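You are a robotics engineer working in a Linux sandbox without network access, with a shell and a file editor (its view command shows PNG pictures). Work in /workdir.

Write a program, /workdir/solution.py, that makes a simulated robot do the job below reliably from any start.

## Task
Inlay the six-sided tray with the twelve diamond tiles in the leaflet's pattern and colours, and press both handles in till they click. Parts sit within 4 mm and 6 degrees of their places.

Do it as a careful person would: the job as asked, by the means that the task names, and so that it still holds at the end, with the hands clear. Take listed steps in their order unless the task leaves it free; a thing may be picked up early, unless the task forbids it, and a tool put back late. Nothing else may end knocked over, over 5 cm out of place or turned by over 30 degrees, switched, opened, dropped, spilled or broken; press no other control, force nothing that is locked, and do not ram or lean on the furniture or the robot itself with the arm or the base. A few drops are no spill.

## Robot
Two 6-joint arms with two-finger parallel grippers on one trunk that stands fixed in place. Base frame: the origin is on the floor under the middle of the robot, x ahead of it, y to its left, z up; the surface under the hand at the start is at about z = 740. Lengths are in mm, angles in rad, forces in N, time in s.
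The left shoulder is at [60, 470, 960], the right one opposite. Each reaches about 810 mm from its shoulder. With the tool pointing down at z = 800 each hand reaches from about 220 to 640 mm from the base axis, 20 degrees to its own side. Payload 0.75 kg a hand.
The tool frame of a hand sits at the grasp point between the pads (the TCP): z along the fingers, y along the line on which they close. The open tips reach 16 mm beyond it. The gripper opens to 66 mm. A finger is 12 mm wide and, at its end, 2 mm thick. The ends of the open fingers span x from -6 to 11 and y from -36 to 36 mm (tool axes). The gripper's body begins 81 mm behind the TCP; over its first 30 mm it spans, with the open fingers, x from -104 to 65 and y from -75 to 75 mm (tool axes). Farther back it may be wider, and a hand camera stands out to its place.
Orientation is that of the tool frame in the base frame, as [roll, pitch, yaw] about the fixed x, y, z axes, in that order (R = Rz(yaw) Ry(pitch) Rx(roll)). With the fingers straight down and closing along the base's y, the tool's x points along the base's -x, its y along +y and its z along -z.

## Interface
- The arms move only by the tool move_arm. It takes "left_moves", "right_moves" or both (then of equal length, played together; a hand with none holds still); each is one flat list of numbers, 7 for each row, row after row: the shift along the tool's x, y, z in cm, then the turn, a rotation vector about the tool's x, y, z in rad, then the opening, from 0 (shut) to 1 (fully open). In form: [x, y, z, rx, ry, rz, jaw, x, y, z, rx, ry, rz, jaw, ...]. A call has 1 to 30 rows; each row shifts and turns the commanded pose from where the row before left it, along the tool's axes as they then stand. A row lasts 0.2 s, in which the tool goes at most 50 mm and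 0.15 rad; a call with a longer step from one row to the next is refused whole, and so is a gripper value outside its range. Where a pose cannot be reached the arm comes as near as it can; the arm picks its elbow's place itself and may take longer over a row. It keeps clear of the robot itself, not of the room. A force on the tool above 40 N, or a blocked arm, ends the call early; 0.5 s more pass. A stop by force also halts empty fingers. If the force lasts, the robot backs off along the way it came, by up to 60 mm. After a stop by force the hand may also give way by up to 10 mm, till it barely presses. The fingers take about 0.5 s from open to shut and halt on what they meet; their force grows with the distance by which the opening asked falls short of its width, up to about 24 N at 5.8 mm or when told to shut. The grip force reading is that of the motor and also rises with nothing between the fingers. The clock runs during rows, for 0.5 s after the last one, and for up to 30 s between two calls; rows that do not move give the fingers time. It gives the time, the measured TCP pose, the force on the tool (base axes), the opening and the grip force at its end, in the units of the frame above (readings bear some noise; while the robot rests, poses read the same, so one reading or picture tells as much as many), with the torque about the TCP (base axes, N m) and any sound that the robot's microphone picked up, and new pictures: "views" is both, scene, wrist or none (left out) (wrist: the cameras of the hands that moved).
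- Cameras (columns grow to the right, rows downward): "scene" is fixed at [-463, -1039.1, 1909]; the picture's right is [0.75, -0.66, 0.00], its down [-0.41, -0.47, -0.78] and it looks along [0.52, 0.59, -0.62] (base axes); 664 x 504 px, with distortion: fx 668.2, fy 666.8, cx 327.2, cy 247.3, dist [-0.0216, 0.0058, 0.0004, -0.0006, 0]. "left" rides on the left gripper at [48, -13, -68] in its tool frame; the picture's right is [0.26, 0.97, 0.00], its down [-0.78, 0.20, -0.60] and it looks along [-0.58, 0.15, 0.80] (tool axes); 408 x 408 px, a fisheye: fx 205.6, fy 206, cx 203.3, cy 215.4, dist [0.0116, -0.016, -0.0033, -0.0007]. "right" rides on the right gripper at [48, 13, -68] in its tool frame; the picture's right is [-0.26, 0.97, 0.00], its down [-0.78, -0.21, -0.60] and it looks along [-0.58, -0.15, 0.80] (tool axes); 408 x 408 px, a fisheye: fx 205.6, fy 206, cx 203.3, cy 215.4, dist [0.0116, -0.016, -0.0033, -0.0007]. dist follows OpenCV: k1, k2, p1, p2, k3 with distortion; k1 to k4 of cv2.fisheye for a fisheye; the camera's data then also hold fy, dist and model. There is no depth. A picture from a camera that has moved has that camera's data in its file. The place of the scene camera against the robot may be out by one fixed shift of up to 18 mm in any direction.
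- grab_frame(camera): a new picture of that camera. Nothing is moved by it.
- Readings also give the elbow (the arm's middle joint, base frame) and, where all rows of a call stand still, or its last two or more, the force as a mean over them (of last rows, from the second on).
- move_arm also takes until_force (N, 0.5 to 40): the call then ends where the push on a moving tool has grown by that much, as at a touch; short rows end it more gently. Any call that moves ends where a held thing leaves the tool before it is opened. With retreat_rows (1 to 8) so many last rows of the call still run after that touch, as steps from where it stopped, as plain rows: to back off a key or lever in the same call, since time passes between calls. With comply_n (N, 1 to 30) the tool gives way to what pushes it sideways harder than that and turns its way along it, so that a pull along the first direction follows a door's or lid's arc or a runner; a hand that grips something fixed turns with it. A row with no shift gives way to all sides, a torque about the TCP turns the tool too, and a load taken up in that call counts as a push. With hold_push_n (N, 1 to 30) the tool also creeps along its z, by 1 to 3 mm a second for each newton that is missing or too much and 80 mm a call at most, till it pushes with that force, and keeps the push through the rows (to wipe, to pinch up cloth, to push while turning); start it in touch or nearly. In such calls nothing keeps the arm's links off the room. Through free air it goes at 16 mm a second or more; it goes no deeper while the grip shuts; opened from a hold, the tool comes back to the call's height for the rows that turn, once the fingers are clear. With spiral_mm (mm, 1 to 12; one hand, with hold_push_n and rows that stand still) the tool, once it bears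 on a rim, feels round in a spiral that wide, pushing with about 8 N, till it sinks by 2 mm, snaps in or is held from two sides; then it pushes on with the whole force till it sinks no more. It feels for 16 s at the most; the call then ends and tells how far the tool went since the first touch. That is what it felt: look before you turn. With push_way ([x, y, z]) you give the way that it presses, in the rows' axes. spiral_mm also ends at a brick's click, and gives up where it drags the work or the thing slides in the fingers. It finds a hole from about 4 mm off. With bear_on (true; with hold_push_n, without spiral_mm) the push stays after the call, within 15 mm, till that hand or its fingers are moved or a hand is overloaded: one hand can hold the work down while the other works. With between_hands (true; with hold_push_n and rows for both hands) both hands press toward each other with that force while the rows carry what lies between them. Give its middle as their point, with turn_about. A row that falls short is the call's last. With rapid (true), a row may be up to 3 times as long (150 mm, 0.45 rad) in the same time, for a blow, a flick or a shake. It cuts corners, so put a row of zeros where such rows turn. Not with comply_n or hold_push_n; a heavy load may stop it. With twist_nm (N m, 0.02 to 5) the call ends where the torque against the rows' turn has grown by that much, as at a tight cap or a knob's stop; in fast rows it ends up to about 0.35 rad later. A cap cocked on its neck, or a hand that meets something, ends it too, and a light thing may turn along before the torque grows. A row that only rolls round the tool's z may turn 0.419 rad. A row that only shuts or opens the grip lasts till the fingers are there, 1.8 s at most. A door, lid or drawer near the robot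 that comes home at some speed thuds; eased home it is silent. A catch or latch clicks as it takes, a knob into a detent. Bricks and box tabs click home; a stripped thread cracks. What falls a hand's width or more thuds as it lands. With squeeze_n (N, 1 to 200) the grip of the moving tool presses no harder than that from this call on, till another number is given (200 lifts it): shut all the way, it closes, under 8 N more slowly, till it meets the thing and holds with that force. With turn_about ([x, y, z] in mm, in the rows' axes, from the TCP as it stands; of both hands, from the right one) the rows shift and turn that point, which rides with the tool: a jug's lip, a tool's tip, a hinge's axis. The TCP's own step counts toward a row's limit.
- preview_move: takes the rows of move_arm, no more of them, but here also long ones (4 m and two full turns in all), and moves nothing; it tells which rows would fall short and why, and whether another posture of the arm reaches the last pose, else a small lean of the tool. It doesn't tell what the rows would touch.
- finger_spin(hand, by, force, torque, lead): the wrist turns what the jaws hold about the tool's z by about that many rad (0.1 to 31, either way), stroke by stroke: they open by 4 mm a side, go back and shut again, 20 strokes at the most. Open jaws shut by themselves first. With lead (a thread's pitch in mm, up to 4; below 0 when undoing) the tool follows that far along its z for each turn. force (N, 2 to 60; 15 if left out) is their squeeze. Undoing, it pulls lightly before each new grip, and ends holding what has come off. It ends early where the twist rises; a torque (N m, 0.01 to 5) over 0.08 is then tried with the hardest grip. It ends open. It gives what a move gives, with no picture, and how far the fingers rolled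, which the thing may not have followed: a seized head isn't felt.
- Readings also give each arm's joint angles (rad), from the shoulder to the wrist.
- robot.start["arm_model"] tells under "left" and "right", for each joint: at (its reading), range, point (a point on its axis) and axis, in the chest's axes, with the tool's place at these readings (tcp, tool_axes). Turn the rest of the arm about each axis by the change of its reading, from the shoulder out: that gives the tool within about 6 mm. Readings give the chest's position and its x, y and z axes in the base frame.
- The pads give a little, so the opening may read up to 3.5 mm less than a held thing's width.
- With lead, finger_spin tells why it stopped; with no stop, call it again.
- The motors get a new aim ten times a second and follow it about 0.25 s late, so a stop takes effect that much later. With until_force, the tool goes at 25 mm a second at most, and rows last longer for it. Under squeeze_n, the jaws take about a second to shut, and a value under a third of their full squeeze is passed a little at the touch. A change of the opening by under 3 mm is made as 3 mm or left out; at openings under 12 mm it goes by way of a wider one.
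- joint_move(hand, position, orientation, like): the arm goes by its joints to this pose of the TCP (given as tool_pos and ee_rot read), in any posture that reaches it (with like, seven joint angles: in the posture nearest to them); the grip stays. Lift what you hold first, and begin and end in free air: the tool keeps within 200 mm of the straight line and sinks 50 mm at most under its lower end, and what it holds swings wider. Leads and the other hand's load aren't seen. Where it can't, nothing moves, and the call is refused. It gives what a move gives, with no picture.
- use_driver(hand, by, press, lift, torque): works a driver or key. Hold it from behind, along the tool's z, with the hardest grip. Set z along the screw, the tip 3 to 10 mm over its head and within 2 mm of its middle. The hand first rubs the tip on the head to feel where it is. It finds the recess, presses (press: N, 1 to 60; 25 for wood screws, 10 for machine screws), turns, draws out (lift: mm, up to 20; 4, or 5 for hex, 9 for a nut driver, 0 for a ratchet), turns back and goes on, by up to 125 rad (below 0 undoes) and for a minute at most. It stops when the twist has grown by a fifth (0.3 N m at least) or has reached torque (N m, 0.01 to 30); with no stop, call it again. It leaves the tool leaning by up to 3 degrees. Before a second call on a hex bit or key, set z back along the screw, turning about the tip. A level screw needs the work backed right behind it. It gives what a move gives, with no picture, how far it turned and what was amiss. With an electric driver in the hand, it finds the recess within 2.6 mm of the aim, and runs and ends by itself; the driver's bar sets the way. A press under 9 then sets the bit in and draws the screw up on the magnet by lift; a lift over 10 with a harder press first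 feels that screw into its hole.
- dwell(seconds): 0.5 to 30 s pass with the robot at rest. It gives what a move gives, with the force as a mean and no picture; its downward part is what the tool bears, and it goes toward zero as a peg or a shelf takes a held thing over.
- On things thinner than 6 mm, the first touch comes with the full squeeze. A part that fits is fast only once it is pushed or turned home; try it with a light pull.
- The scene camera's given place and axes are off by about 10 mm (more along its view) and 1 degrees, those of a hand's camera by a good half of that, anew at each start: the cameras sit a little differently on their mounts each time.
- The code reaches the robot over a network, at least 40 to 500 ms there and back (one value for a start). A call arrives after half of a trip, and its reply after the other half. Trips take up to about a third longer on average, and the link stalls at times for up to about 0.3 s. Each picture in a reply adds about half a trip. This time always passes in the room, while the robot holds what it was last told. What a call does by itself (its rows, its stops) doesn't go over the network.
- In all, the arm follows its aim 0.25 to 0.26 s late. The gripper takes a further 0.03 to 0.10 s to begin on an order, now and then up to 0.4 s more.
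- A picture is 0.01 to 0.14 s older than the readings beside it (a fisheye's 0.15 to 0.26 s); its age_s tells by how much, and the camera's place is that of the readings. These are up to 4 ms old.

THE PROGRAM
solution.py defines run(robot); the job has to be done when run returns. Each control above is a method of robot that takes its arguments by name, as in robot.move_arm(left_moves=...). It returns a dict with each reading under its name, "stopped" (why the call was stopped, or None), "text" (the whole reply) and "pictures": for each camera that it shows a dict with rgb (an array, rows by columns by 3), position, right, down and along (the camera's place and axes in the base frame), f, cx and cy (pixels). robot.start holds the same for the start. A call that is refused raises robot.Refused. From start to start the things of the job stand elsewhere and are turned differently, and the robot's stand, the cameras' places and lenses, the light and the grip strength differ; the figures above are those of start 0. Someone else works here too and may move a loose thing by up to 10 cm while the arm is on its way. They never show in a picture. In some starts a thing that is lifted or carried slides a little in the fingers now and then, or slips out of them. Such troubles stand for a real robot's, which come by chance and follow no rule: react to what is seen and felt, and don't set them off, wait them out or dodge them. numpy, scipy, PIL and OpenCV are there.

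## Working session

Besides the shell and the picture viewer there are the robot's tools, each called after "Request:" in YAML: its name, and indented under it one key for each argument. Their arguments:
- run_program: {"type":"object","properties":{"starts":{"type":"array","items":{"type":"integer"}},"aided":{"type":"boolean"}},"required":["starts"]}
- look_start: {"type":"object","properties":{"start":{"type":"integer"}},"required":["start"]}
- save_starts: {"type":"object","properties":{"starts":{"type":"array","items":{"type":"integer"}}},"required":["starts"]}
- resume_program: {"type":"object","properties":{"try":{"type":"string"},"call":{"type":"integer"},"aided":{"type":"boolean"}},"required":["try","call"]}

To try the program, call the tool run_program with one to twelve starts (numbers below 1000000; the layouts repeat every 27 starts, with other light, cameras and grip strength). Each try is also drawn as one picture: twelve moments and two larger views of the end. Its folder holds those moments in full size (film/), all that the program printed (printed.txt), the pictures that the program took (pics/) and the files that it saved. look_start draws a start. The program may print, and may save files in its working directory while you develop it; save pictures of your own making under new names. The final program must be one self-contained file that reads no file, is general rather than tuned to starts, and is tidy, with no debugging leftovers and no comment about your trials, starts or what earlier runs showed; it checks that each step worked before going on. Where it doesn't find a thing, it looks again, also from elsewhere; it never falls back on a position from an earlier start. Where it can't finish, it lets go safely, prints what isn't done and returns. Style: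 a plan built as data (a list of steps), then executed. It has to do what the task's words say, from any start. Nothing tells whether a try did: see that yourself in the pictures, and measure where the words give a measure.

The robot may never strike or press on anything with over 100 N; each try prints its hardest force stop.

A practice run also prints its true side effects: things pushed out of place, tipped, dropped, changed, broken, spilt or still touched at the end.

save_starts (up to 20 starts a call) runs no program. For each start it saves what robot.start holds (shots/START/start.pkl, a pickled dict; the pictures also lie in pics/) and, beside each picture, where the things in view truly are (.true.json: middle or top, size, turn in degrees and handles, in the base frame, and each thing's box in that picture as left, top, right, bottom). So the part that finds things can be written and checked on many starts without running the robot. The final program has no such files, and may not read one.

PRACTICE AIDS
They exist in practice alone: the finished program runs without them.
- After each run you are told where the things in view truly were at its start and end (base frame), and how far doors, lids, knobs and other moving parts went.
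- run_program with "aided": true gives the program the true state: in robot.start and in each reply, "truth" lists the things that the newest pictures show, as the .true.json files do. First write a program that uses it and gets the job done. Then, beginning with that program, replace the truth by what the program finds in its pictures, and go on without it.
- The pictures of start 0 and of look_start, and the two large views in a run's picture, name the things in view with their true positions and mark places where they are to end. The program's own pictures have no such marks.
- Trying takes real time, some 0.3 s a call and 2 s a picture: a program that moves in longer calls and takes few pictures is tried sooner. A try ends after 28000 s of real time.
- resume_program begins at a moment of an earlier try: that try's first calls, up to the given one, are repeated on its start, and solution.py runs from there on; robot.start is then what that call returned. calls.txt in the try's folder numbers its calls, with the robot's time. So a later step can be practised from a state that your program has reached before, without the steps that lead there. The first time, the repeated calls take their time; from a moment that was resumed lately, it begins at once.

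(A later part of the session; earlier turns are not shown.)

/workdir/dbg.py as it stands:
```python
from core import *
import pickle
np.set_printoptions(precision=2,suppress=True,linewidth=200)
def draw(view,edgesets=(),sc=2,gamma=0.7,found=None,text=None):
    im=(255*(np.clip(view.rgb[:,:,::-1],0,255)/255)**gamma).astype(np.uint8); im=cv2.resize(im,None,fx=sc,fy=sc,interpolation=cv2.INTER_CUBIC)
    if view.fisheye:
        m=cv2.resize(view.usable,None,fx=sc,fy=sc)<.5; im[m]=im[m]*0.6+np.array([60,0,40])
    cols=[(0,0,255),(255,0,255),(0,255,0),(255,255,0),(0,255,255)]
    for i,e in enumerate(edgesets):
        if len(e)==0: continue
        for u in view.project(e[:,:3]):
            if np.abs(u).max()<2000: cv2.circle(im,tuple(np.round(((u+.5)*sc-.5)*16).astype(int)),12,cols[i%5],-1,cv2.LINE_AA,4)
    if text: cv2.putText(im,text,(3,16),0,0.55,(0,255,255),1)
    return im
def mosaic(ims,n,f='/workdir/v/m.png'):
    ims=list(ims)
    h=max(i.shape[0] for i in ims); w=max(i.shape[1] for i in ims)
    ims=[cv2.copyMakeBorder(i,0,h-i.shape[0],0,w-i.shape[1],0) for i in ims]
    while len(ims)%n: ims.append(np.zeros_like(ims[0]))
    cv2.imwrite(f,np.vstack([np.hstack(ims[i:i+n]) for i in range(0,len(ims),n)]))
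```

```bash
cd /workdir && cat src/g_bench.py
```

```text
# ---------------------------------------------------------------- the work place

LEAST_ROOM = 0.08                   # joint room that a planned pose has to leave
# Points of the board's left half (and, mirrored, of its right half) to look at, and from how far.
FAR_OUTLOOKS = [(-40, 290, 310), (150, 310, 290), (0, 60, 290)]
NEAR_OUTLOOKS = [(-110, 200, 210), (-110, 400, 210), (40, 420, 210), (190, 400, 210), (120, 220, 210), (0, 50, 200)]


def backed(T, distance):
    """The hand drawn back as nearly upward as the plane of its fingers allows."""
    return shifted(T, distance * unit(UP - T[2, 1] * T[:3, 1]))


class Bench:
    """What is known of the board and the things on it, and the means to look at them."""

    def __init__(self, robot):
        self.rig = Rig(robot)
        self.arms, self.things = self.rig.arms, []
        self.leaflet = self.scheme = None

    @property
    def board(self):
        return self.rig.tray @ pose((-TRAY_ON_BOARD, 0, 0))

    def lying(self, *without):
        """The things that no hand holds."""
        return [thing for thing in self.things if thing not in without and not thing.held]

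    def relief(self, *without):
        faces = [face for thing in self.lying(*without) for face in thing.faces()]
        faces += fixture_faces(self.board, self.rig.tray)
        return Relief(faces + ([] if self.leaflet is None else leaflet_faces(self.leaflet)))

    def solids_near(self, place, reach, *without):
        return [solid for thing in self.lying(*without) if np.linalg.norm(thing.place - place) < reach
                for solid in thing.solids()]

    def hiding(self, thing, place):
        """The solids that may hide a part of a thing at this place."""
        by_tray = np.linalg.norm(place - self.rig.tray[:3, 3]) < 220
        return self.solids_near(place, 130, thing) + [placed(solid, self.rig.tray) for solid in TRAY_SOLIDS if by_tray]

    def at_home(self, home):
        return next((thing for thing in self.things if thing.home == home), None)

    def slot_near(self, tile, shift, turn):
        """The free slot of its colour that a tile is this near to; an inner one counts once it is walled in."""
        for slot in SLOTS:
            if (self.scheme[lie_of(slot)] == tile.stuff and self.at_home(slot) in (None, tile)
                    and np.less(apart(twin_near(tile.kept, slot_pose(slot)), slot_pose(slot)), (shift, turn)).all()
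                    and (is_outer(slot) or all(self.at_home(other) for other in neighbours_of(slot)[:2]))):
                return slot
        return None

    def tiles_in_tray(self):
        """The tiles in the tray, the outermost first."""
        tiles = [thing for thing in self.lying() if isinstance(thing, Tile) and thing.in_tray]
        return sorted(tiles, key=lambda tile: -np.linalg.norm(tile.kept[:2, 3]))

    def note_homes(self):
        """A tile that lies flat on the tray's floor, about in a slot, belongs there."""
        for tile in self.tiles_in_tray():
            tile.home = self.slot_near(tile, 15, 20) if on_floor(tile.kept) else None

    def burdens(self, thing):
        """The things that lie on this one."""
        points = apply(thing.T, thing.POINTS)
        return [other for other in self.lying(thing) if np.linalg.norm(other.place - thing.place) < 110
                and other.place[2] > thing.place[2] + 2
                and (Relief(other.faces()).height(points) > thing.place[2] + 6).sum() > 3]

    def arm_near(self, place):
        return min(self.arms, key=lambda arm: np.linalg.norm(place - shoulder(arm.hand)))

    # ---- getting about

    def park_pose(self, arm):
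        return pose((340, 470 * arm.side, 980), tool_axes(0, 0))

    def park(self, arm):
        if apart(arm.tool(), self.park_pose(arm))[0] > 60:
            self.travel(arm, self.park_pose(arm))

    def travel(self, arm, goal):
        """Takes a hand to a pose in free air by the lowest way that is clear; the other hand gives room."""
        other, = [a for a in self.arms if a is not arm]
        if not arm.synced:
            arm.sync(arm.within_reach(raised(arm.tool(), 40)))
        if np.linalg.norm(goal[:2, 3] - other.tool()[:2, 3]) < 420 and apart(goal, self.park_pose(arm))[0] > 1:
            self.park(other)
        relief, parts, start = self.relief(), hand_parts(max(arm.jaw, arm.reading("width"))), arm.tool()
        if arm.load:
            parts.append((apply(inv(arm.grip), arm.load.POINTS), 10, np.max(arm.load.RADII)))
        parts, solve = [(points, 10, below) for points, _, below in parts], arm.solver()
        for level in (0, 830, 860, 900, 950, 1000):
            first, last = (raised(T, max(0, level - T[2, 3])) for T in (start, goal))
            if not arm.reaches([first, last]).all():
                continue
            way = np.array([arm.tool(q) for q in arm.path_between(solve(first), solve(last), 15)])
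            if relief.clearance(way, parts).min() > 8:
                break
        else:
            first, last = self.park_pose(arm), arm.within_reach(raised(goal, 30))
            arm.go(arm.within_reach(raised(start, 30)), 20)
        for T in [T for T, end in ((first, start), (last, goal)) if apart(T, end)[0] > 1] + [goal]:
            arm.go(T, 40)

    def viewpoint(self, arm, point, distance, aside=0.0, heading=None, leans=(0, 10, 20, 30, 38)):
        """A pose from which the hand's camera sees a point from about this far, clear of the fingers."""
        solve, relief = arm.solver(), self.relief()
        radial = math.atan2(*(point - shoulder(arm.hand))[1::-1])
        axes = [tool_axes(radial if heading is None else heading, lean * DEG) for lean in leans]
        poses = [pose(point - R @ (arm.mount[:3, 3] + farther * distance * unit([-0.2, aside, 1])), R)
                 for farther in (1, 1.25, 1.6, 2) for R in axes]
        for T in sorted(poses, key=arm.troubles_near):
            if joint_room(solve(T)) > LEAST_ROOM and relief.clearance(T[None], hand_parts(JAW_OPEN))[0] > 20:
                return T
        raise Trouble("there is no place to look from")

    # ---- looking

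    def look(self, arm):
        """A picture, from which the grip on a held thing and the arm's errors are brought up to date."""
        view = arm.look()
        if arm.load:
            self.check_grip(view)
            self.mask(view)
        view.has_tray = self.calibrate(view)
        self.mask(view)
        return view

    def look_at(self, arm, point, distance, **manner):
        arm.open()
        self.travel(arm, self.viewpoint(arm, point, distance, **manner))
        return self.look(arm)

    def mask(self, view):
        arm = view.arm
        if arm.load:
            arm.load.T = arm.tool() @ inv(arm.grip)
            for part in arm.load.parts():
                view.cover(part)

    def calibrate(self, view, starts=None):
        """Learns from the tray, if the view shows enough of it, where the hand is against it."""
        tray = self.rig.tray
        solids = self.solids_near(tray[:3, 3], 200) + [placed(TILE_HALO, tile.T) for tile in self.tiles_in_tray()]
        if np.linalg.norm(view.T[:3, 3] - tray[:3, 3]) > 450:
            return False
        if len(shown_edges(view, moved_edges(TRAY_EDGES, tray), solids)) < 50:
            return False
        view.fit = fit = fit_tray(self.rig, view, solids, starts)
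        if fit.share < 0.62 or fit.met < 40:
            return False
        self.rig.learn_from(view, fit)
        return True

    def check_grip(self, view):
        """Measures how the held thing lies in the fingers."""
        arm = view.arm
        thing, tool = arm.load, arm.tool()
        if arm.reading("width") < min(grip.width for grip in thing.GRIPS) - 5:
            raise Trouble(f"the {thing} has slipped out of the fingers")
        expected, rng = tool @ inv(arm.grip), np.random.default_rng(0)
        solids = self.hiding(thing, expected[:3, 3])

        def credible(fit):
            return thing.trusts(fit) or fit.share > 0.6 and np.less(apart(fit.T, expected), (2.5, 4)).all()

        def rank(fit):
            slip = np.dot(apart(fit.T, expected), (1.2, 0.4))
            return credible(fit), fit.merit + thing.COLOUR_WEIGHT * thing.match([view], fit.T[None])[0] - min(slip, 12)

        def fits_from(starts):
            return [thing.fit([view], T, spread((3, 1.5, 3), 6, tool), solids=solids) for T in starts]
        fit = thing.fit([view], expected, spread((4, 1, 3), (6, 6, 3), tool), (8, 5, 3, 2, 2), solids)
        for wide in (0.6, 1.5):
            if thing.trusts(fit) and fit.share > thing.SURE_SHARE:
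                break
            sizes = wide * np.array(thing.SLIP)
            guess, _ = search(lambda poses: thing.match([view], tool @ poses), [inv(arm.grip)], sizes, 400, 12)
            about_grip = scattered(np.array([inv(arm.grip)] * 24), 0.7 * sizes, rng)
            about_guess = scattered(np.array([guess] * 16), sizes * np.repeat([0.3, 0.7], 3), rng)
            fits = fits_from(tool @ np.vstack([[guess], about_grip, about_guess]))
            fits += fits_from(f.T for f in sorted(fits, key=rank)[-6:])
            fit = max(fit, *fits, key=rank)
        if not credible(fit):
            raise Trouble(f"the {thing} cannot be made out in the fingers")
        arm.grip = inv(fit.T) @ tool

    def find_tray(self, arm):
        """Looks at the tray from close by, wherever it may have got to."""
        arm.open()
        for distance, heading in ((230, -60), (260, -35), (300, -15)):
            self.travel(arm, self.viewpoint(arm, apply(self.rig.tray, [0, 40 * arm.side, 15]), distance,
                                            heading=heading * arm.side * DEG))
            view = arm.look()
            T, _ = spot_tray(view, self.rig.tray[:3, 3], (120, 120))
            if self.calibrate(view, [T, self.rig.tray]) and view.fit.share > 0.75:
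                return view
        raise Trouble("the tray was not found")

    def find_tray_again(self):
        self.rig.unsettle_tray(10, 2)
        self.find_tray(self.arms[0])

    def get_ready(self):
        """Measures the cameras and the arms, finds the tray and reads the leaflet."""
        rig, spots = self.rig, []
        for arm in sorted(self.arms, key=lambda arm: -abs(arm.tool()[1, 3])):
            arm.sync(self.park_pose(arm))
        outlook = {arm: pose((430, 150 * arm.side, 1000), tool_axes(-30 * arm.side * DEG, 10 * DEG))
                   for arm in self.arms}
        for arm in self.arms:
            views = [arm.look()]
            for T in (shifted(outlook[arm], (-20, 130 * arm.side, 0)), outlook[arm]):
                self.travel(arm, T)
                views.append(arm.look())
            if fit_mount(arm, views).share < 0.6:
                raise Trouble(f"the {arm.hand} hand's fingers cannot be made out")
            arm.tint = board_tint(views)
            spots.append(spot_tray(views[-1], TRAY_GUESS, (220, 270)))
        T, _ = max(spots, key=lambda spot: spot[1])
        rig.state[:3] = [T[0, 3], T[1, 3], wrap(yaw_of(T), math.pi)]
        rig.unsettle_tray(20, 3)
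        views = []
        for arm in self.arms[::-1]:
            self.find_tray(arm)
            self.travel(arm, outlook[arm])
            views.append(self.look(arm))
        self.leaflet, self.scheme, rating = read_leaflet(views, self.board)
        if rating < 0.15:
            raise Trouble("the leaflet could not be read")

    # ---- finding the loose things

    def locate(self, thing, views, place):
        """The best fit, in the first view, of a thing that lies somewhere near a place."""
        best, solids = None, self.hiding(thing, place)
        for T in thing.guesses(views, place, self.relief(thing)):
            fit = thing.fit(views[:1], T, spread(3, 4), solids=solids)
            best = fit if best is None or fit.merit > best.merit else best
            if thing.trusts(best) and best.share > 0.93:
                break
        return best

    def accept(self, thing, view, fit):
        """Gives a thing its fitted pose; one that lies flat on the board also tells how the hand stands."""
        T = fit.T = twin_near(fit.T, thing.T)
        for lying in twins(thing.LYING):
            level = flat_pose(T[0, 3], T[1, 3], BOARD_TOP, yaw_of(T @ inv(lying))) @ lying
            if (apart(level, T)[1] < 5 and (self.relief(thing).height(apply(level, thing.POINTS), 2) == BOARD_TOP).all()
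                    and self.rig.learn_level(view, fit, level)):
                break
        thing.T = fit.T
        self.note_homes()

    def refind(self, thing, view):
        """Fits a thing near its known pose; tells whether it was there."""
        fit = thing.refit(view, self.hiding(thing, thing.place))
        there = thing.trusts(fit) and thing.shows(view, fit.T)
        if there:
            self.accept(thing, view, fit)
        return there

    def places_of(self, thing, views, centre, half):
        """Where the views show a thing's stuff that belongs to no other known thing."""
        others = [other for other in self.lying(thing)
                  if other.stuff == thing.stuff or isinstance(thing, Tile) and other.home is None]
        for view in views:
            view.arm.frame_mask(view)
            view.cover(hull_points(np.vstack(leaflet_faces(self.leaflet)), 7))
            for part in [part for other in others for part in other.parts()]:
                view.cover(part, grow=2)
        places = seeds(views, thing.stuff, np.r_[centre[:2], BOARD_TOP + 10], half, *thing.SEEDS)
        for view in views:
            view.arm.frame_mask(view)
        return places

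    def is_new(self, thing, T):
        """Whether a thing found at this pose is not just another, known one."""
        return all(type(other) is not type(thing) or apart(T, other.T)[0] > 8 for other in self.lying(thing))

    def study(self, thing, place, earlier=()):
        """Looks closely from two sides at a place; tells whether the thing was found about there."""
        arm = self.arm_near(place)
        views = [self.look_at(arm, place, 175, aside=aside) for aside in (0.45, -0.45)][::-1]
        for seed in self.places_of(thing, views, place, (130, 130))[:3]:
            near = best_views(views, seed, 2)
            fit = self.locate(thing, near + best_views(earlier, seed, 2), seed)
            if fit and thing.trusts(fit) and self.is_new(thing, fit.T):
                thing.T = fit.T
                if near[0] is views[0]:
                    self.accept(thing, near[0], fit)
                return True
        return False

    def find_again(self, thing):
        if not self.study(thing, thing.place):
            raise Trouble(f"a {thing} has gone from its place")

    def survey(self):
        """Finds every loose thing afresh, and looks from further places while one is missing."""
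        self.things = [thing for thing in self.things if thing.home is not None]
        wanted = [Tile(self.rig, colour, self.board) for colour in COLOURS for _ in range(4)]
        wanted += [Handle(self.rig, "brass", self.board) for _ in range(2)]
        for thing in self.things:
            wanted.remove(next(other for other in wanted if other.stuff == thing.stuff))
        views = []
        for outlooks in (FAR_OUTLOOKS, NEAR_OUTLOOKS):
            for arm in self.arms:
                views += [self.look_at(arm, apply(self.board, [x, y * arm.side, 5]), distance, heading=0.0)
                          for x, y, distance in outlooks]
            for closely in (False, True):
                tried = []
                for thing in list(wanted):
                    if (closely or isinstance(thing, Tile)) and self.seek(thing, views, closely, tried):
                        self.things.append(thing)
                        self.note_homes()
                        wanted.remove(thing)
            if not wanted:
                return
        raise Trouble("not found: " + ", ".join(map(str, wanted)))

    def seek(self, thing, views, closely, tried):
        """Finds one more thing of a kind: a flat tile in the survey's views, others by a closer look."""
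        for place in self.places_of(thing, views, self.board[:3, 3], (270, 530)):
            if any(stuff == thing.stuff and np.linalg.norm(place - p) < 30 for stuff, p in tried):
                continue
            if closely and self.study(thing, place, views):
                return True
            near = best_views(views, place, 2)
            if not closely and near:
                T = next(thing.guesses(near, place, self.relief()))
                fit = thing.fit(near[:1], T, spread((4, 4, 2), (1, 1, 6)), solids=self.solids_near(place, 130))
                inside = np.abs(apply(inv(self.board), fit.T[:3, 3]))[:2] < np.array(BOARD_HALF) - 10
                if fit.met >= 50 and fit.share > 0.88 and inside.all() and self.is_new(thing, fit.T):
                    thing.T = flat_pose(*fit.T[:2, 3], T[2, 3], yaw_of(fit.T))
                    return True
            tried.append((thing.stuff, place))
        return False
```

```bash
cd /workdir && cat m1.py && python m1.py 038_start139:8,9,10,6 && grep -n "def fit_mount" -A48 src/*.py | cut -d- -f2- | cut -c1-140
```

```text
from show import *
ims=[]
for a in sys.argv[1:]:
    run,ns=a.split(':'); V=loadv(run)
    for n in ns.split(','): ims.append(pic(V[int(n)],1.6)[20:420,130:540])
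mosaic(ims,min(4,len(ims)))
src/f_find.py:5:def fit_mount(arm, views):
6-    """Finds where the camera sits on the hand from the dark outline of the open fingers."""
7-    nominal, edges = CAMERA_MOUNT[arm.hand], finger_edges(views[0].width)
8-    for view in views:
9-        view.T, view.usable = nominal, view.lit
10-    light = cv2.GaussianBlur(np.log(np.mean([view.rgb.mean(2) for view in views], 0) + 10), (0, 0), 1.5)
11-    shifts = np.array(list(itertools.product(np.arange(-18, 18.1, 1.5), repeat=3)))
12-    outside, inside = (view.sample(view.project(edges[::3, POINT] + way * edges[::3, OUT] + shifts[:, None]), light)
13-                       for way in (2.0, -1.0))
14-    rating = np.minimum(outside - inside, 0.9).sum(1)
15-    best = [shifts[np.argmax(rating - 99 * (shifts[:, 2] != depth))] for depth in np.unique(shifts[:, 2])[::2]]
16-    fit = max((fit_edges(views, edges, np.eye(4), spread(8, 0.7), (5, 3, 2, 2), start=pose(shift)) for shift in best),
17-              key=lambda f: f.met)
18-    arm.mount = inv(fit.T) @ nominal
19-    for view in views:
20-        arm.frame(view)
21-    return fit
22-
23-
24-def grid_in(outline, step):
25-    """Points spread over a convex outline."""
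26-    low, high = outline.min(0), outline.max(0)
27-    points = np.array(list(itertools.product(*(np.arange(a + (b - a) % step / 2, b, step) for a, b in zip(low, high)))))
28-    return points[(at_height(points, 0.5) @ prism(outline, 0, 1)[:, :3].T + prism(outline, 0, 1)[:, 3]).max(1) < 0]
29-
30-
31-def ring_of(outline, count):
32-    return np.vstack([np.linspace(a, b, count, endpoint=False) for a, b in zip(outline, np.roll(outline, -1, 0))])
33-
34-
35-def best_views(views, place, count):
36-    """The views that show the surroundings of a place best."""
37-    around = place + at_height(grid_in(hexagon(50), 20), 0)
38-    merit = [view.sees(view.project(around)).mean() ** 2 / np.linalg.norm(view.T[:3, 3] - place) for view in views]
39-    return [views[k] for k in np.argsort(merit)[::-1][:count] if merit[k] > 0]
40-
41-
42-TRAY_RIM = at_height(np.vstack([ring_of(hexagon(106), 8)]
43-                               + [grid_in(rectangle(-50, 50, s * 117, s * 133), 12) for s in (1, -1)]), RIM_TOP)
44-TRAY_IN = np.vstack([TRAY_RIM, at_height(ring_of(hexagon(60), 3), RIM_TOP)])
45-TRAY_OUT = at_height(np.array([p for p in ring_of(hexagon(124), 9) if abs(p[1]) < 120]
46-                              + [(x, s * 147) for x in range(-50, 51, 12) for s in (1, -1)]), RIM_TOP / 2)
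47-
48-
49-def spot_tray(view, centre, half):
50-    """The tray's rough pose by its dark wood, and how well it matches (0 to 1)."""
51-    def rate(poses):
52-        return (agreement([view], "walnut", carried(poses, TRAY_IN))
53-                - agreement([view], "walnut", carried(poses, TRAY_OUT))) / 2
```

View /workdir/v/m.png

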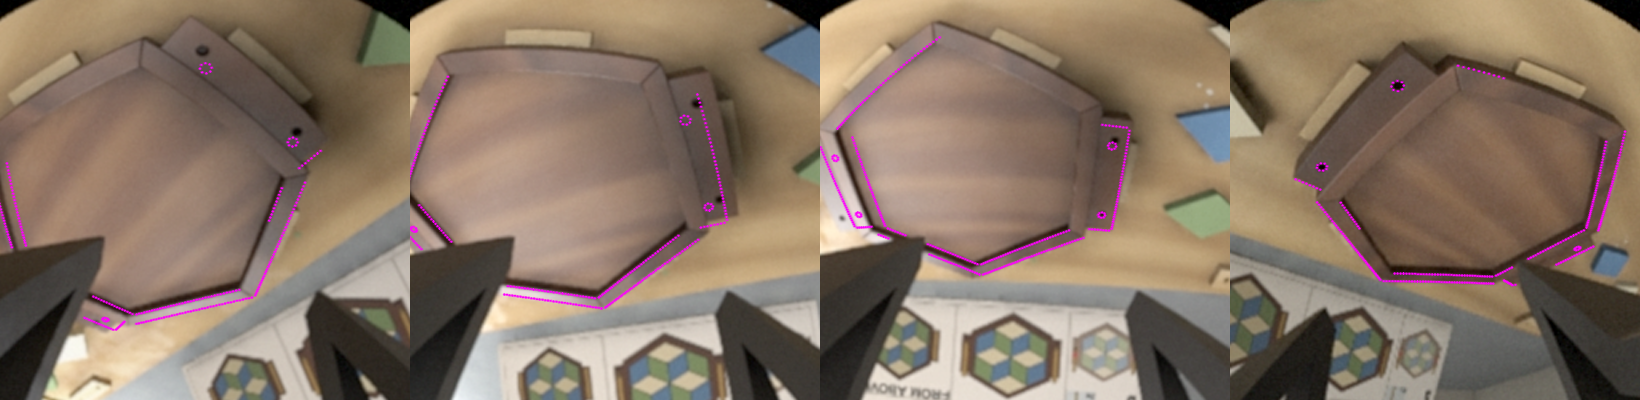

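```bash
cd /workdir && sed -n 49,125p src/f_find.py && cat src/d_vision.py
```

```text
def spot_tray(view, centre, half):
    """The tray's rough pose by its dark wood, and how well it matches (0 to 1)."""
    def rate(poses):
        return (agreement([view], "walnut", carried(poses, TRAY_IN))
                - agreement([view], "walnut", carried(poses, TRAY_OUT))) / 2
    places = seeds([view], "walnut", centre + RIM_TOP * UP, half, 55, 0.15, 120, 3) + [centre + RIM_TOP * UP]
    return search(rate, [pose(p - RIM_TOP * UP) for p in places], (25, 25, 3, 1, 1, 5), 400, 12)


def fit_tray(rig, view, solids, starts=None):
    """Fits the tray in a view, from as many starts as the doubt about it calls for."""
    tray, doubt = rig.tray, rig.sighting(view)[1]
    wide = math.sqrt(doubt[0, 0] + doubt[1, 1])
    pixels = 3 * wide * view.focal[0] / np.linalg.norm(view.T[:3, 3] - tray[:3, 3])
    reaches = [r for r in (10, 6) if r < 1.6 * pixels] + [4, 2.5, 2]
    starts = starts or [tray] + [shifted(tray, wide * rot_z(k * 60 * DEG)[0]) for k in range(6) if wide > 4]

    def hiding(T):
        return [placed(solid, T) for solid in TRAY_SOLIDS] + [placed(solid, T @ inv(tray)) for solid in solids]
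    return max((fit_edges([view], TRAY_EDGES, tray, np.linalg.inv(doubt), reaches, hiding, start=start)
                for start in starts), key=lambda fit: fit.met)


def read_leaflet(views, board):
    """The leaflet's pose, the colour that it gives the tiles of each lie, and how well that matches."""
    spots = at_height(np.vstack([ring_of(TILE_CORNERS * 0.6, 1), [[0, 0]]]), 0)
    points = [drawn(np.vstack([apply(slot_pose(slot), spots) for slot in SLOTS if lie_of(slot) == lie]))
              for lie in LIES]
    schemes = list(itertools.permutations(COLOURS))

    def rate_schemes(poses):
        shown = {colour: [agreement(views, colour, carried(poses, p)) for p in points] for colour in ("blue", "green")}
        return np.array([sum(3 * shown[colour][scheme.index(colour)] - sum(shown[colour]) for colour in shown)
                         for scheme in schemes]) / (8 * len(views))
    starts = np.array([flat_pose(board[0, 3] + x, board[1, 3] + y, TABLE_TOP, yaw * DEG)
                       for x in range(240, 420, 9) for y in range(-240, 241, 6) for yaw in range(-21, 22, 7)])
    starts = starts[np.argsort(-rate_schemes(starts).max(0))[:30]]
    T, rating = search(lambda poses: rate_schemes(poses).max(0), starts, (5, 4, 1, 0, 0, 4), 300, 8)
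    return T, dict(zip(LIES, schemes[rate_schemes(T[None]).argmax()])), rating


# The hand's pose in the thing's frame, the jaws' widths shut and open, a cost, and whether it serves to fit the thing.
Grip = namedtuple("Grip", "T width opening cost fitting", defaults=[True])
WIDE_REACHES = (9, 6, 4, 2.5, 2)


def grip_pose(R, point, way, depth):
    """The hand with axes R whose fingertips' foremost corner lies this deep along way, beyond the point."""
    tips = point + way * (depth - TIP_HALF * abs(R[:, 0] @ way))
    return pose(tips - TIP * R[:, 2], R)


class Thing:
    """A loose part. One that lies in the tray keeps its pose in the tray's frame."""

    def __init__(self, rig, stuff, T):
        self.rig, self.stuff, self.home, self.in_tray = rig, stuff, None, False
        self.T, self.moves, self.shoves = T, 0, 0

    @property
    def T(self):
        return self.rig.tray @ self.kept if self.in_tray else self.kept

    @T.setter
    def T(self, T):
        local = inv(self.rig.tray) @ T
        self.in_tray = np.linalg.norm(local[:2, 3]) < LUG_OUT
        self.kept = local if self.in_tray else T

    @property
    def place(self):
        return self.T[:3, 3]

    @property
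    def held(self):
        return any(arm.load is self for arm in self.rig.arms)


# ---------------------------------------------------------------- pictures and edge fitting


class View:
    """A picture from a hand's fisheye camera, with the best known pose of that camera."""

    def __init__(self, picture):
        self.rgb = np.asarray(picture["rgb"], np.float32)
        self.focal = np.array([picture["f"], picture.get("fy", picture["f"])])
        self.centre = np.array([picture["cx"], picture["cy"]])
        self.dist = np.asarray(picture["dist"], float)
        rows, cols = np.indices(self.rgb.shape[:2])
        self.lit = (np.hypot(cols - self.centre[0], rows - self.centre[1]) < 214).astype(np.float32)
        self.T, self.usable, self.maps = np.eye(4), self.lit.copy(), {}

    def project(self, points, T=None):
        T = self.T if T is None else T
        c, k = (np.asarray(points, float) - T[:3, 3]) @ T[:3, :3], self.dist
        r = np.hypot(c[..., 0], c[..., 1]) + 1e-9
        t = np.arctan2(r, c[..., 2])
        s = np.minimum(t, 1.3) ** 2
        xy = c[..., :2] * (t * (1 + s * (k[0] + s * (k[1] + s * (k[2] + s * k[3])))) / r)[..., None]
        return xy * self.focal + self.centre

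    def sample(self, uv, image=None):
        uv = np.asarray(uv, np.float32)
        grid = uv.reshape(len(uv), -1, 2)
        values = cv2.remap(self.rgb if image is None else image, grid, None, cv2.INTER_LINEAR)
        return values.reshape(uv.shape[:-1] + values.shape[2:])

    def cover(self, points, T=None, grow=1):
        """Leaves out the part of the picture that the hull of these points takes up."""
        a, b = np.triu_indices(len(points), 1)
        mask = np.zeros(self.usable.shape, np.uint8)
        uv = self.project(np.vstack([points, (points[a] + points[b]) / 2]), T)
        cv2.fillConvexPoly(mask, cv2.convexHull(np.round(uv).astype(np.int32)), 1)
        self.usable[cv2.dilate(mask, np.ones((3, 3), np.uint8), iterations=grow) > 0] = 0

    def sees(self, uv):
        return self.sample(uv, self.usable) > 0.99

    def tints(self):
        """Red and blue against green, and green itself, as logarithms."""
        light = np.log(cv2.GaussianBlur(self.rgb, (0, 0), 0.6) + 6)
        return light[..., 0] - light[..., 1], light[..., 2] - light[..., 1], light[..., 1]

    def evidence(self, stuff):
        """For each pixel: 1 where it looks like this stuff, -1 where not, 0 where it is hidden."""
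        if stuff not in self.maps:
            self.maps[stuff] = likeness(self, stuff).astype(np.float32) * 2 - 1
        return self.maps[stuff] * self.usable

    def evidence_at(self, stuff, points):
        return self.sample(self.project(points), self.evidence(stuff))


def ramp(x, low, high):
    return np.clip((x - low) / (high - low), 0, 1)


def board_tint(views):
    """The tint of the board's wood in one camera's pictures: the measure for all other colours."""
    tints = np.vstack([np.stack(view.tints(), -1)[(view.usable > 0) & (view.rgb.max(2) < 245)] for view in views])
    tint = np.array([0.2, -0.38])
    for reach in (0.2, 0.12, 0.07, 0.05):
        tint = np.median(tints[(np.linalg.norm(tints[:, :2] - tint, axis=1) < reach) & (tints[:, 2] > 4.2), :2], 0)
    return tint


def likeness(view, stuff):
    red, blue, light = view.tints()
    red, blue, burnt = red - view.arm.tint[0], blue - view.arm.tint[1], ramp(view.rgb.max(2), 240, 250)
    if stuff == "blue":
        return ramp(blue - red, 0.7, 0.88)
    if stuff == "green":
        return ramp(-red - blue, 0.13, 0.24) * ramp(-red, 0.12, 0.22) * (1 - ramp(view.rgb[..., 0], 225, 245))
    if stuff == "cream":
        plain = ramp(blue - red, 0.17, 0.27) * ramp(blue - red, 0.5, 0.42) * ramp(np.abs(red + blue - 0.04), 0.15, 0.09)
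        return plain + burnt * (ramp(blue, 0.09, 0.16) * ramp(blue, 0.44, 0.36) - plain)
    if stuff == "walnut":
        return ramp(red + 0.65 * blue, 0.05, 0.11) * ramp(red, -0.16, -0.08)
    brass = (ramp(-blue, 0.1, 0.3) * ramp(red, -0.26, -0.16)).astype(np.float32)
    disc = cv2.getStructuringElement(cv2.MORPH_ELLIPSE, (15, 15))
    gleam = ramp(cv2.morphologyEx(light, cv2.MORPH_TOPHAT, disc), 0.08, 0.22)
    return np.maximum(brass, gleam * cv2.dilate(cv2.blur(brass, (3, 3)), disc[2:-2, 2:-2]) * ramp(red, -0.3, -0.24))


def agreement(views, stuff, points):
    """The mean evidence at sets of points (one set a row), summed over the views."""
    return sum(view.evidence_at(stuff, points).mean(1) for view in views)


def scattered(poses, sizes, rng):
    """Poses nudged at random; sizes are in mm and degrees, along the base's axes."""
    d, poses = rng.normal(size=(len(poses), 6)) * sizes, poses.copy()
    poses[:, :3, 3] += d[:, :3]
    poses[:, :3, :3] = Rotation.from_rotvec(d[:, 3:] * DEG).as_matrix() @ poses[:, :3, :3]
    return poses


def search(rate, starts, sizes, count=300, rounds=10, settle=None):
    """The best pose, and its rating, that a shrinking random search finds from these starts."""
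    rng, poses, sizes = np.random.default_rng(0), np.array(starts), np.array(sizes, float)
    for k in range(rounds):
        poses = np.vstack([poses, scattered(poses[np.arange(count) % len(poses)], sizes * 0.75 ** k, rng)])
        poses = settle(poses) if settle else poses
        rating = rate(poses)
        order = np.argsort(-rating)[:max(3, count // (8 + 4 * k))]
        poses = poses[order]
    return poses[0], float(rating[order[0]])


def seeds(views, stuff, centre, half, blur, least, spacing, most=8):
    """Places, on the level of the centre, around which the views show much of this stuff."""
    x, y = np.meshgrid(*(np.arange(-h, h + 1, 3.0) for h in half), indexing="ij")
    points = np.stack([x, y, 0 * x], -1) + centre
    total, weight = 0, 1e-3
    for view in views:
        uv = view.project(points)
        near = (200 / np.linalg.norm(points - view.T[:3, 3], axis=2)) ** 3
        total = total + near * view.sample(uv, view.evidence(stuff) + view.usable) / 2
        weight = weight + near * view.sample(uv, view.usable)
    amount, found = cv2.GaussianBlur(total / weight, (0, 0), blur / 3), []
    while len(found) < most and amount.max() > least:
        found.append(points[np.unravel_index(amount.argmax(), amount.shape)])
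        amount[np.linalg.norm(points - found[-1], axis=2) < spacing] = 0
    return found


TONES = np.array([[0.58, 0.58, 0.58], [0.8, 0.8, -1.6], [0, 0, 0]])         # a step goes to lighter or to yellower


def shown_edges(view, edges, solids=()):
    """The rows of an edge table (base frame) that the view should show."""
    eye = view.T[:3, 3]
    to_eye = unit(eye - edges[:, POINT])
    facing = (to_eye * edges[:, WALL]).sum(1)
    keep = np.where(edges[:, FACING] > 0, facing > 0.3, (facing < -0.02) | (edges[:, FACING] == 0))
    keep &= view.sees(view.project(edges[:, POINT]))
    edges = edges[keep]
    return edges[~blocked(eye, edges[:, POINT] + 0.3 * UP, solids)] if len(edges) else edges


def find_steps(view, edges, reach, judge=None):
    """Looks across each edge sample, up to reach pixels, for the step that it should make.

    judge(view, edges, inner, outer) rates a step by the pixels just inside and outside it.
    Gives the places found, the edges' normals in the picture, and a weight for each.
    """
    p = edges[:, POINT]
    uv = view.project(p)
    along = unit(view.project(p + 0.1 * edges[:, ALONG]) - uv)
    normal = np.c_[along[:, 1], -along[:, 0]]
    normal *= np.sign(((view.project(p + 0.1 * edges[:, OUT]) - uv) * normal).sum(1))[:, None]
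    s = np.arange(-round(2 * reach) - 6, round(2 * reach) + 7) / 2
    line = uv[:, None] + s[None, :, None] * normal[:, None]
    profile = sum(view.sample(line + k * along[:, None]) for k in (-1, 0, 1)) / 3
    slope = (profile[:, 4:] + 2 * profile[:, 3:-1] - 2 * profile[:, 1:-3] - profile[:, :-4])[:, 3:-3] / 4
    s, clear = s[5:-5], view.sees(line)
    clear = clear[:, 1:-9] & clear[:, 9:-1]
    step = edges[:, STEP, None, None]
    strength = np.linalg.norm(np.where(step != 0, np.maximum(step * slope @ TONES.T, 0), slope), axis=2)
    score = np.sqrt(strength / (profile[:, 5:-5].mean(2) + 40)) * np.exp(-0.7 * (s / reach) ** 2) * clear
    if judge:
        score = score * judge(view, edges, line[:, 1:-9], line[:, 9:-1])
    peak = (strength[:, 1:-1] >= strength[:, :-2]) & (strength[:, 1:-1] > strength[:, 2:])
    score = score[:, 1:-1] * peak
    rows, best = np.arange(len(p)), score.argmax(1)
    a, b, c = (strength[rows, best + k] for k in range(3))
    where = s[best + 1] + 0.25 * np.clip((a - c) / np.minimum(a - 2 * b + c, -1e-6), -1, 1)
    weight = np.clip((score[rows, best] - 0.08) / 0.2, 0, 1) * (b > 3)
    return uv + where[:, None] * normal, normal, weight


def sensitivity(view, points, normal, pivot):
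    """Pixels along each normal for a nudge of the points about the pivot."""
    uv = view.project(points)
    g = np.stack([((view.project(points + 0.05 * e) - uv) * normal).sum(1) / 0.05 for e in np.eye(3)], 1)
    return uv, np.c_[g, np.cross(points - pivot, g)]


def spread(shift, turn, T=np.eye(4)):
    """Information matrix of a pose known to shift (mm) and turn (degrees) along the axes of T."""
    axes = np.kron(np.eye(2), T[:3, :3])
    return axes @ np.diag(1 / np.r_[np.ones(3) * shift, np.ones(3) * turn * DEG] ** 2) @ axes.T


class Fit:
    """A fitted pose: T, its information, and how many edge samples were sought and met."""

    def __init__(self, T, info, sought, met):
        self.T, self.info, self.sought, self.met = T, info, sought, met
        self.share, self.merit = met / max(sought, 1), met - 0.6 * sought


def fit_edges(views, edges, T, info, reaches, solids=(), judge=None, start=None):
    """Moves a body from its expected pose T (information info) till its edges lie on those seen.

    edges is the body's edge table, or gives it for the eye's place in the body's frame.
    """
    expected, T = T, T if start is None else start
    for reach in reaches:
        found = []
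        for view in views:
            rows = edges(apply(inv(T), view.T[:3, 3])) if callable(edges) else edges
            rows = shown_edges(view, moved_edges(rows, T), solids(T) if callable(solids) else solids)
            if len(rows):
                uv, normal, weight = find_steps(view, rows, reach, judge)
                found.append((view, apply(inv(T), rows[:, POINT]), uv, normal, weight))
        for scale in np.maximum(np.array([0.6, 0.35, 0.2, 0.15]) * reach, 0.45):
            total, pull = info.copy(), info @ offset(expected, T)
            sought, met = 0, 0
            for view, local, uv, normal, weight in found:
                now, J = sensitivity(view, apply(T, local), normal, T[:3, 3])
                miss = ((uv - now) * normal).sum(1)
                w = weight / (1 + (miss / scale) ** 2) ** 2 / (1.0 + 0.25 * scale ** 2)
                total += J.T @ (J * w[:, None])
                pull += J.T @ (w * miss)
                good = (weight > 0.2) & (np.abs(miss) < 0.9)
                sought, met = sought + len(w), met + int(good.sum())
            T = nudged(T, np.linalg.solve(total, pull))
    return Fit(T, total, sought, met)
```

```bash
cd /workdir && cat show.py && cat dev.py | head -120
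```

```text
import sys,pickle,glob,cv2,numpy as np
from dbg import mosaic
class Lazy(dict):
    def __init__(s,v,d): dict.__init__(s,v); s.d=d
    def __missing__(s,k): return np.load(f"{s.d}/views/{s['n']}.npz")[k]
def loadv(run):
    d=sorted(glob.glob(f'/workdir/runs/*{run}*'))[-1]; return [Lazy(v,d) for v in pickle.load(open(d+'/views.pkl','rb'))]
def pic(v,sc=1.5,gamma=.75,dots=True):
    im=(255*(v['rgb'][:,:,::-1]/255.)**gamma).astype(np.uint8); im=cv2.resize(im,None,fx=sc,fy=sc,interpolation=cv2.INTER_CUBIC)
    best={}
    for uv,met,sought,kind in v['drawn']:
        key=kind if kind=='tray' else (kind,)+tuple((uv.mean(0)//40).astype(int)) if len(uv) else 0
        if key not in best or met>=best[key][1]: best[key]=(uv,met,sought,kind)
    for i,(uv,met,sought,kind) in enumerate(best.values()):
        for u in uv if dots else []: cv2.circle(im,tuple(np.round(((u+.5)*sc-.5)*16).astype(int)),11,(255,0,255) if kind=='tray' else (0,0,255),-1,cv2.LINE_AA,4)
    cv2.putText(im,f"{v['n']} {v['hand'][0]} "+' '.join(f'{b[1]}/{b[2]}' for b in best.values()),(3,16),0,0.5,(0,255,255),1)
    return im[:int(350*sc)]
if __name__=='__main__':
    V=loadv(sys.argv[1]); ns=[int(x) for x in sys.argv[2].split(',')]; sc=float(sys.argv[3]) if len(sys.argv)>3 else 1.25
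    mosaic([pic(V[n],sc,dots=len(sys.argv)<5) for n in ns],min(len(ns),int(1640/408/sc)))
"""dev harness: traces calls, saves views"""
import sys,os,pickle,time,traceback,functools,types
import core
from core import *
import dbg
LOG=None; ST=dict(n=0,views=[],job=None,truth={})
def log(*a):
    global LOG
    if LOG is None: LOG=open('log.txt','w')
    j=ST['job']; print(f"{j.rig.now['clock']:.0f}" if j else '',*a,file=LOG,flush=True)
core.log=log
def fp(T): return f"({T[0,3]:.1f},{T[1,3]:.1f},{T[2,3]:.1f} y{yaw_of(T)/DEG:.1f} t{math.acos(min(1,abs(T[2,2])))/DEG:.1f})"
def fmt(x):
    if isinstance(x,Thing): return f"{x.stuff}{fp(x.T)}"
    if isinstance(x,Arm): return x.hand[0].upper()
    if isinstance(x,Carry):
        H=x.thing.T@x.grip.T; return f"<{x.cost:.2f} {fmt(x.thing)} {fmt(x.arm)} w{x.grip.width:.0f}/{x.grip.opening} c{x.grip.cost:.2f} tool-tilt{math.acos(-H[2,2])/DEG:.0f} ->{fp(x.goal)}>"
    if isinstance(x,Fit): return f"fit{fp(x.T)} {x.met}/{x.sought}"
    if isinstance(x,View): return f"view{getattr(x,'n','')}"
    if isinstance(x,np.ndarray): return fp(x) if x.shape==(4,4) else str(np.round(x,1).tolist()) if x.size<13 else 'arr'
    if isinstance(x,(list,tuple)): return '['+' '.join(fmt(y) for y in x[:6])+']'
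    if isinstance(x,(float,np.floating)): return f'{x:.2f}'
    if isinstance(x,(Bench,Rig,Ways,Relief,dict)): return ''
    return str(x)
DEPTH=[0]
def trace(owner,name,enter=False,args=True):
    f=getattr(owner,name)
    @functools.wraps(f)
    def g(*a,**k):
        s=' '.join(fmt(x) for x in a) if args else ''
        if enter: log(' '*DEPTH[0]+'>',name,s)
        DEPTH[0]+=1; t=time.process_time()
        try: r=f(*a,**k)
        except Exception as e:
            DEPTH[0]-=1; log(' '*DEPTH[0]+'!',name,repr(e)); raise
        DEPTH[0]-=1; t=time.process_time()-t
        if not enter or r is not None: log(' '*DEPTH[0]+'<',name,'' if enter else s,'=',fmt(r),f'[{t:.1f}s]' if t>1 else '')
        return r
    setattr(owner,name,g)
def install(verbose=True):
    look=Arm.look
    def look2(self):
        v=look(self); v.n=ST['n']; ST['n']+=1; v.truth=self.rig.now.get('truth'); v.drawn=[]; ST['views'].append(v)
        if len(ST['views'])>8: ST['views'][-9]=pack(ST['views'][-9])
        return v
    Arm.look=look2
    fe=core.fit_edges
    def fe2(views,edges,T,info,reaches,solids=(),judge=None,start=None):
        f=fe(views,edges,T,info,reaches,solids,judge,start); v=views[0]
        if hasattr(v,'drawn'):
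            rows=edges(apply(inv(f.T),v.T[:3,3])) if callable(edges) else edges
            rows=shown_edges(v,moved_edges(rows,f.T),solids(f.T) if callable(solids) else solids)
            v.drawn.append((v.project(rows[:,:3]) if len(rows) else np.zeros((0,2)),f.met,f.sought,'tray' if edges is TRAY_EDGES else 'thing'))
        return f
    core.fit_edges=fe2
    ft=core.fit_tray
    def ft2(rig,view,solids,starts=None):
        view.tray_args=(rig.tray,rig.sighting(view)[1],np.array([s for s in solids if len(s)==6],np.float32),view.T.copy()); return ft(rig,view,solids,starts)
    core.fit_tray=ft2
    init=Bench.__init__
    def init2(self,robot): init(self,robot); ST['job']=self
    Bench.__init__=init2
    call=Rig.call
    def call2(self,name,**k):
        r=call(self,name,**k)
        if r.get('stopped'): log('STOP',r['stopped'])
        for l in r.get('text','').split('\n'):
            if any(w in l.lower() for w in('snap','click','thud','sound','heard','crack')): log('SOUND',l[:200])
        return r
    Rig.call=call2
    cg=Bench.check_grip
    def cg2(self,view):
        g=view.arm.grip; ld=view.arm.load; view.grip_args=(ld.stuff,g,np.array([x for x in self.hiding(ld,view.arm.tool()[:3,3]) if len(x)==6],np.float32),view.T.copy()); cg(self,view); d=offset(inv(view.arm.grip),inv(g)); log(' '*DEPTH[0]+' grip',fmt(view),'shift(tool)',d[:3].round(1),'turn',(d[3:]/DEG).round(1),view.drawn[0][1:3],len(view.drawn),max(x[1:3] for x in view.drawn),'w',view.width)
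    Bench.check_grip=cg2
    lf=Rig.learn_from
    def lf2(self,view,fit):
        d=offset(fit.T,self.tray); log(' '*DEPTH[0]+' tray',fmt(view),fit.met,fit.sought,d[:3].round(1),(d[3:]/DEG).round(2)); lf(self,view,fit)
    Rig.learn_from=lf2
    rf=Bench.refind
    def rf2(self,thing,view):
        T=thing.T; r=rf(self,thing,view); d=offset(thing.T,T); log(' '*DEPTH[0]+' refind',fmt(view),fmt(thing),r,view.drawn[-1][1:3],d[:3].round(1),(d[3:]/DEG).round(1)); return r
    Bench.refind=rf2
    go=Arm.go
    def go2(self,T,pace=30.0,free=True,via=(),push=(0,0,0)):
        q0,c0,lag0,t0=self.q.copy(),inverse(self.hand,self.command),self.lag.copy(),self.rig.now['clock']; qg=self.solver()(T)
        m=go(self,T,pace,free,via,push)
        ST.setdefault('lagrec',[]).append(dict(hand=self.hand,free=free,pace=pace,via=len(via),push=np.array(push),q0=q0,c0=c0,qg=qg,q1=self.q.copy(),c1=inverse(self.hand,self.command),way=self.way.copy(),lag=lag0,effort=self.effort.copy(),t0=t0,t1=self.rig.now['clock'],miss=m,load=bool(self.load),F=np.r_[self.reading('wrist_force'),self.reading('moment')]))
        if pace<=10 or not free: log(' '*DEPTH[0]+' go',fmt(self),fp(T),'miss',m[:3].round(1),(m[3:]/DEG).round(1),'F',self.reading('wrist_force'),*(['push',np.round(push,0)] if np.any(push) else []))
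        return m
    Arm.go=go2
    for n in('get_ready','survey','study','find_tray','pick','put_down','lay_tile','fetch','start_peg','pegs_of','sweep_peg','press_home','shove','set_tile','draw_board','return_board','review_inlay','fit_handle','clear_away','drag'): trace(Job if n in Job.__dict__ else Bench,n,True,n!='fetch')
    for o,n in((Arm,'set_jaw'),): trace(o,n)
    for o,n in((core,'fit_mount'),(core,'read_leaflet'),(core,'spot_tray'),(Ways,'relay'),(Bench,'locate')): trace(o,n,args=False)
def pack(v):
    if isinstance(v,dict): return v
    f=f'views/{v.n}.npz'; os.makedirs('views',exist_ok=True); np.savez(f,rgb=v.rgb.astype(np.uint8),usable=np.packbits(v.usable>0))
    return dict(n=v.n,file=os.path.abspath(f),T=v.T,focal=v.focal,centre=v.centre,dist=v.dist,hand=v.arm.hand,tint=v.arm.tint,mount=v.arm.mount,width=v.width,q=v.q,drawn=v.drawn,truth=v.truth,tray=getattr(v,'tray_args',None),grip=getattr(v,'grip_args',None))
def finish():
    out=[pack(v) for v in ST['views']]
    pickle.dump(out,open('views.pkl','wb'))
    j=ST['job']; pickle.dump(ST.get('lagrec',[]),open('lagrec.pkl','wb'))
    for t in j.things:
        if isinstance(t,Tile) and t.home is not None:
            d=offset(twin_near(t.kept,slot_pose(t.home)),slot_pose(t.home)); r=rot_z(-t.home*DEG)@d[:3]; log('FINAL',t.home,t.stuff,'out,side,z',r.round(1),(d[3:]/DEG).round(1))
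def truth(j,name='handle'):
    r=j.rig.robot.grab_frame(camera='scene'); T=r.get('truth') or []
    if isinstance(T,dict): T=T.get('things',[])
    log('TRUTH',[(x['name'][:9],x['centre'],x['yaw'],x['tilt']) for x in T if name in x['name'] or 'tray' in x['name']])
def wrapped(body):
    def run(robot):
        install()
        try: body(Counter(robot))
        except Exception: log(traceback.format_exc()); print(traceback.format_exc()[-600:])
        finally: finish()
    return run
class Counter:
    """counts robot calls so that a run can be resumed from a checkpoint"""
    def __init__(s,r,n=0): s.__dict__.update(r=r,n=n)
    def __getattr__(s,k):
```

```bash
cd /workdir && sed -n 120,200p dev.py && cat devsolution.py && grep -n "TRAY_EDGES" -B22 -A6 src/c_shapes.py | cut -d- -f2- | head -70 && grep -n "class Rig" -A110 src/e_arm.py | cut -d- -f2-
```

```text
    def __getattr__(s,k):
        a=getattr(s.r,k)
        if k in('Refused','start') or not callable(a): return a
        def f(*x,**y):
            s.__dict__['n']+=1; return a(*x,**y)
        return f
def checkpoint(j,name):
    r=j.rig.robot; now=j.rig.now; j.rig.robot=None; j.rig.now=None
    pickle.dump((j,r.n),open(f'cp_{name}.pkl','wb')); j.rig.robot=r; j.rig.now=now; log('CHECKPOINT',name,'call',r.n)
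def restore(robot,path):
    j,n=pickle.load(open('/workdir/runs/'+path,'rb')); robot.__dict__['n']=n; j.rig.robot=robot; j.rig.now=robot.start; ST['job']=j; return j

def full(robot,only=None,job=None):
    j=job or Job(robot); und=[]
    for st in PLAN:
        if only and st.skill not in only: continue
        if st.skill in('draw_board','fit_handle') or st.arguments==(30,): checkpoint(j,st.skill+''.join(map(str,st.arguments)))
        if not carry_out(j,st):
            und.append(st.name)
            if st.vital or len(und)>1: break
    print('UNDONE' if und else 'DONE',und); log('UNDONE' if und else 'DONE',und)

def trace_strokes():
    """logs the held handle's peg tips against the holes, and the held tile's height, at each look"""
    lk=Bench.look
    def lk2(self,arm):
        v=lk(self,arm)
        if arm.load is not None and arm.load.in_tray or isinstance(arm.load,Handle):
            L=inv(self.rig.tray)@arm.load.T
            if isinstance(arm.load,Handle):
                tips=apply(L,PEG_TIPS); holes=np.array([[np.sign(t[0])*HOLE_X,np.sign(t[1])*HOLE_Y,LUG_TOP] for t in tips]); d=tips-holes
                if np.abs(d).max()<30: log('PEGS',v.n,d.round(1).tolist())
            else: log('HELD',v.n,fp(L))
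        return v
    Bench.look=lk2
_install=install
def install(verbose=True): _install(); trace_strokes(); trace(Job,'empty_hands',True)
import sys; sys.path.insert(0,'/workdir')
from dev import *
run=wrapped(full)
    edges = []
    outer = [side for side in outline_sides(hexagon(RIM_OUT), RIM_TOP) if abs(side[2][1]) < 0.9]
    for s in (1, -1):
        lug = rectangle(-LUG_HALF, LUG_HALF, s * RIM_OUT, s * LUG_OUT)
        outer += [side for side in outline_sides(lug, LUG_TOP) if side[2][1] * s > -0.5]
        for x in (-HOLE_X, HOLE_X):
            a = np.arange(8) * 45 * DEG
            ring = np.c_[np.cos(a), np.sin(a), 0 * a]
            edges.append(np.c_[[x, s * HOLE_Y, LUG_TOP] + HOLE_RADIUS * ring, np.cross(UP, ring), ring,
                               np.tile([0, 0, 0, 0, 1, 0], (8, 1))])
    for a, b, n in outer:
        edges += [edge(a, b, n, n, -1, 1), edge(a, b, n, n, 1, -1)]
    return edge_table(edges + [edge(a, b, -n, -n, 1, -1) for a, b, n in outline_sides(hexagon(RIM_IN), RIM_TOP)])


def tray_solids():
    outer, inner = hexagon(RIM_OUT), hexagon(RIM_IN)
    walls = [np.array([inner[k - 1], outer[k - 1], outer[k], inner[k]]) for k in range(6)]
    lugs = [rectangle(-LUG_HALF, LUG_HALF, s * RIM_OUT, s * LUG_OUT) for s in (1, -1)]
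    return [prism(wall, 0, RIM_TOP) for wall in walls + lugs]


113:TRAY_EDGES, TRAY_SOLIDS = tray_edges(), tray_solids()
TILE_EDGES = edge_table([edge(a, b, n, n, trim=4) for a, b, n in outline_sides(TILE_CORNERS, 0)])
HELD_TILE_EDGES = edge_table([edge(a, b, n, n, trim=4) for a, b, n in outline_sides(TILE_CORNERS, 0)] +
                             [edge(a, b, -UP, n, 1, trim=4) for a, b, n in outline_sides(TILE_CORNERS, -TILE_THICK)])
TILE_SOLID = prism(TILE_CORNERS, -TILE_THICK, 0)          # a tile's frame lies in its top face
TILE_HALO = prism(TILE_CORNERS * 1.25, -TILE_THICK, 2)    # within this the rim's inner edge cannot be told

215:class Rig:
    """The robot, with a running estimate of its errors and of the tray's place (x, y, yaw)."""

    def __init__(self, robot):
        self.robot, self.now, self.clicks = robot, robot.start, 0
        sizes = np.r_[np.zeros(3), ERROR_SIZE, ERROR_SIZE]
        self.state, self.doubt = np.zeros(len(sizes)), np.diag(sizes ** 2)
        self.state[:2] = TRAY_GUESS[:2]
        self.arms = [Arm(self, hand, 3 + k * len(ERROR_SIZE)) for k, hand in enumerate(HANDS)]

    def fade(self, part, sizes, keep):
        self.state[part] *= keep
        self.doubt[part, :] *= keep
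        self.doubt[:, part] *= keep
        self.doubt[part, part] += np.diag((1 - keep ** 2) * sizes ** 2)

    def call(self, name, **arguments):
        try:
            self.now = getattr(self.robot, name)(**arguments)
        except self.robot.Refused as refusal:
            raise Trouble(f"a move was refused: {refusal}")
        self.clicks += any(line.startswith("heard") and ("snap" in line or "click" in line)
                           for line in self.now["text"].lower().splitlines())
        for arm in self.arms:
            arm.note_readings()
        return self.now

    def play(self, rows, **options):
        """Plays the rows of one arm or both, and a still one; a stop leaves the commanded poses unknown."""
        count = max(map(len, rows.values())) + 1
        rows = {arm: own + [arm.still_row()] * (count - len(own)) for arm, own in rows.items()}
        for first in range(0, count, 30):
            moves = {f"{arm.hand}_moves": np.ravel(own[first:first + 30]).tolist() for arm, own in rows.items()}
            if self.call("move_arm", **moves, **options)["stopped"]:
                for arm in self.arms:
                    arm.lose_track()
                raise Trouble(f"a move was stopped: {self.now['stopped']}")
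        return self.now

    @property
    def tray(self):
        x, y, yaw = self.state[:3]
        return flat_pose(x, y, BOARD_TOP, yaw)

    def unsettle_tray(self, shift, turn):
        self.doubt[:3, :3] += np.diag(np.array([shift, shift, turn * DEG]) ** 2)

    def sighting(self, view):
        """How the tray's pose as a view gives it follows from the state, and how doubtful it is."""
        J = np.zeros((6, len(self.state)))
        J[[0, 1, 5], [0, 1, 2]] = 1
        J[:, view.arm.part] = -view.arm.error_effect(self.tray[:3, 3])
        return J, J @ self.doubt @ J.T + np.linalg.inv(spread(0.15, 0.05))

    def learn_from(self, view, fit):
        """Takes up a fit of the tray that was made with the doubt that sighting gave."""
        J, doubt = self.sighting(view)
        gain = self.doubt @ J.T @ np.linalg.inv(doubt)
        self.state += gain @ offset(fit.T, self.tray)
        self.doubt -= gain @ (doubt - np.linalg.inv(fit.info)) @ gain.T
        view.arm.frame(view)

    def learn_level(self, view, fit, level):
        """Takes up a fit of a thing if its height and tilt suit this pose of one that lies flat."""
        J = np.zeros((3, len(self.state)))
        J[:, view.arm.part] = -view.arm.error_effect(fit.T[:3, 3])[2:5]
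        miss = offset(fit.T, level)[2:5]
        doubt = J @ self.doubt @ J.T + (np.linalg.inv(fit.info) + np.linalg.inv(spread(0.5, 0.3)))[2:5, 2:5]
        if miss @ np.linalg.solve(doubt, miss) > 16:
            return False
        gain, seen = self.doubt @ J.T @ np.linalg.inv(doubt), inv(view.T) @ fit.T
        self.state += gain @ miss
        self.doubt -= gain @ doubt @ gain.T
        view.arm.frame(view)
        fit.T = view.T @ seen
        return True
```

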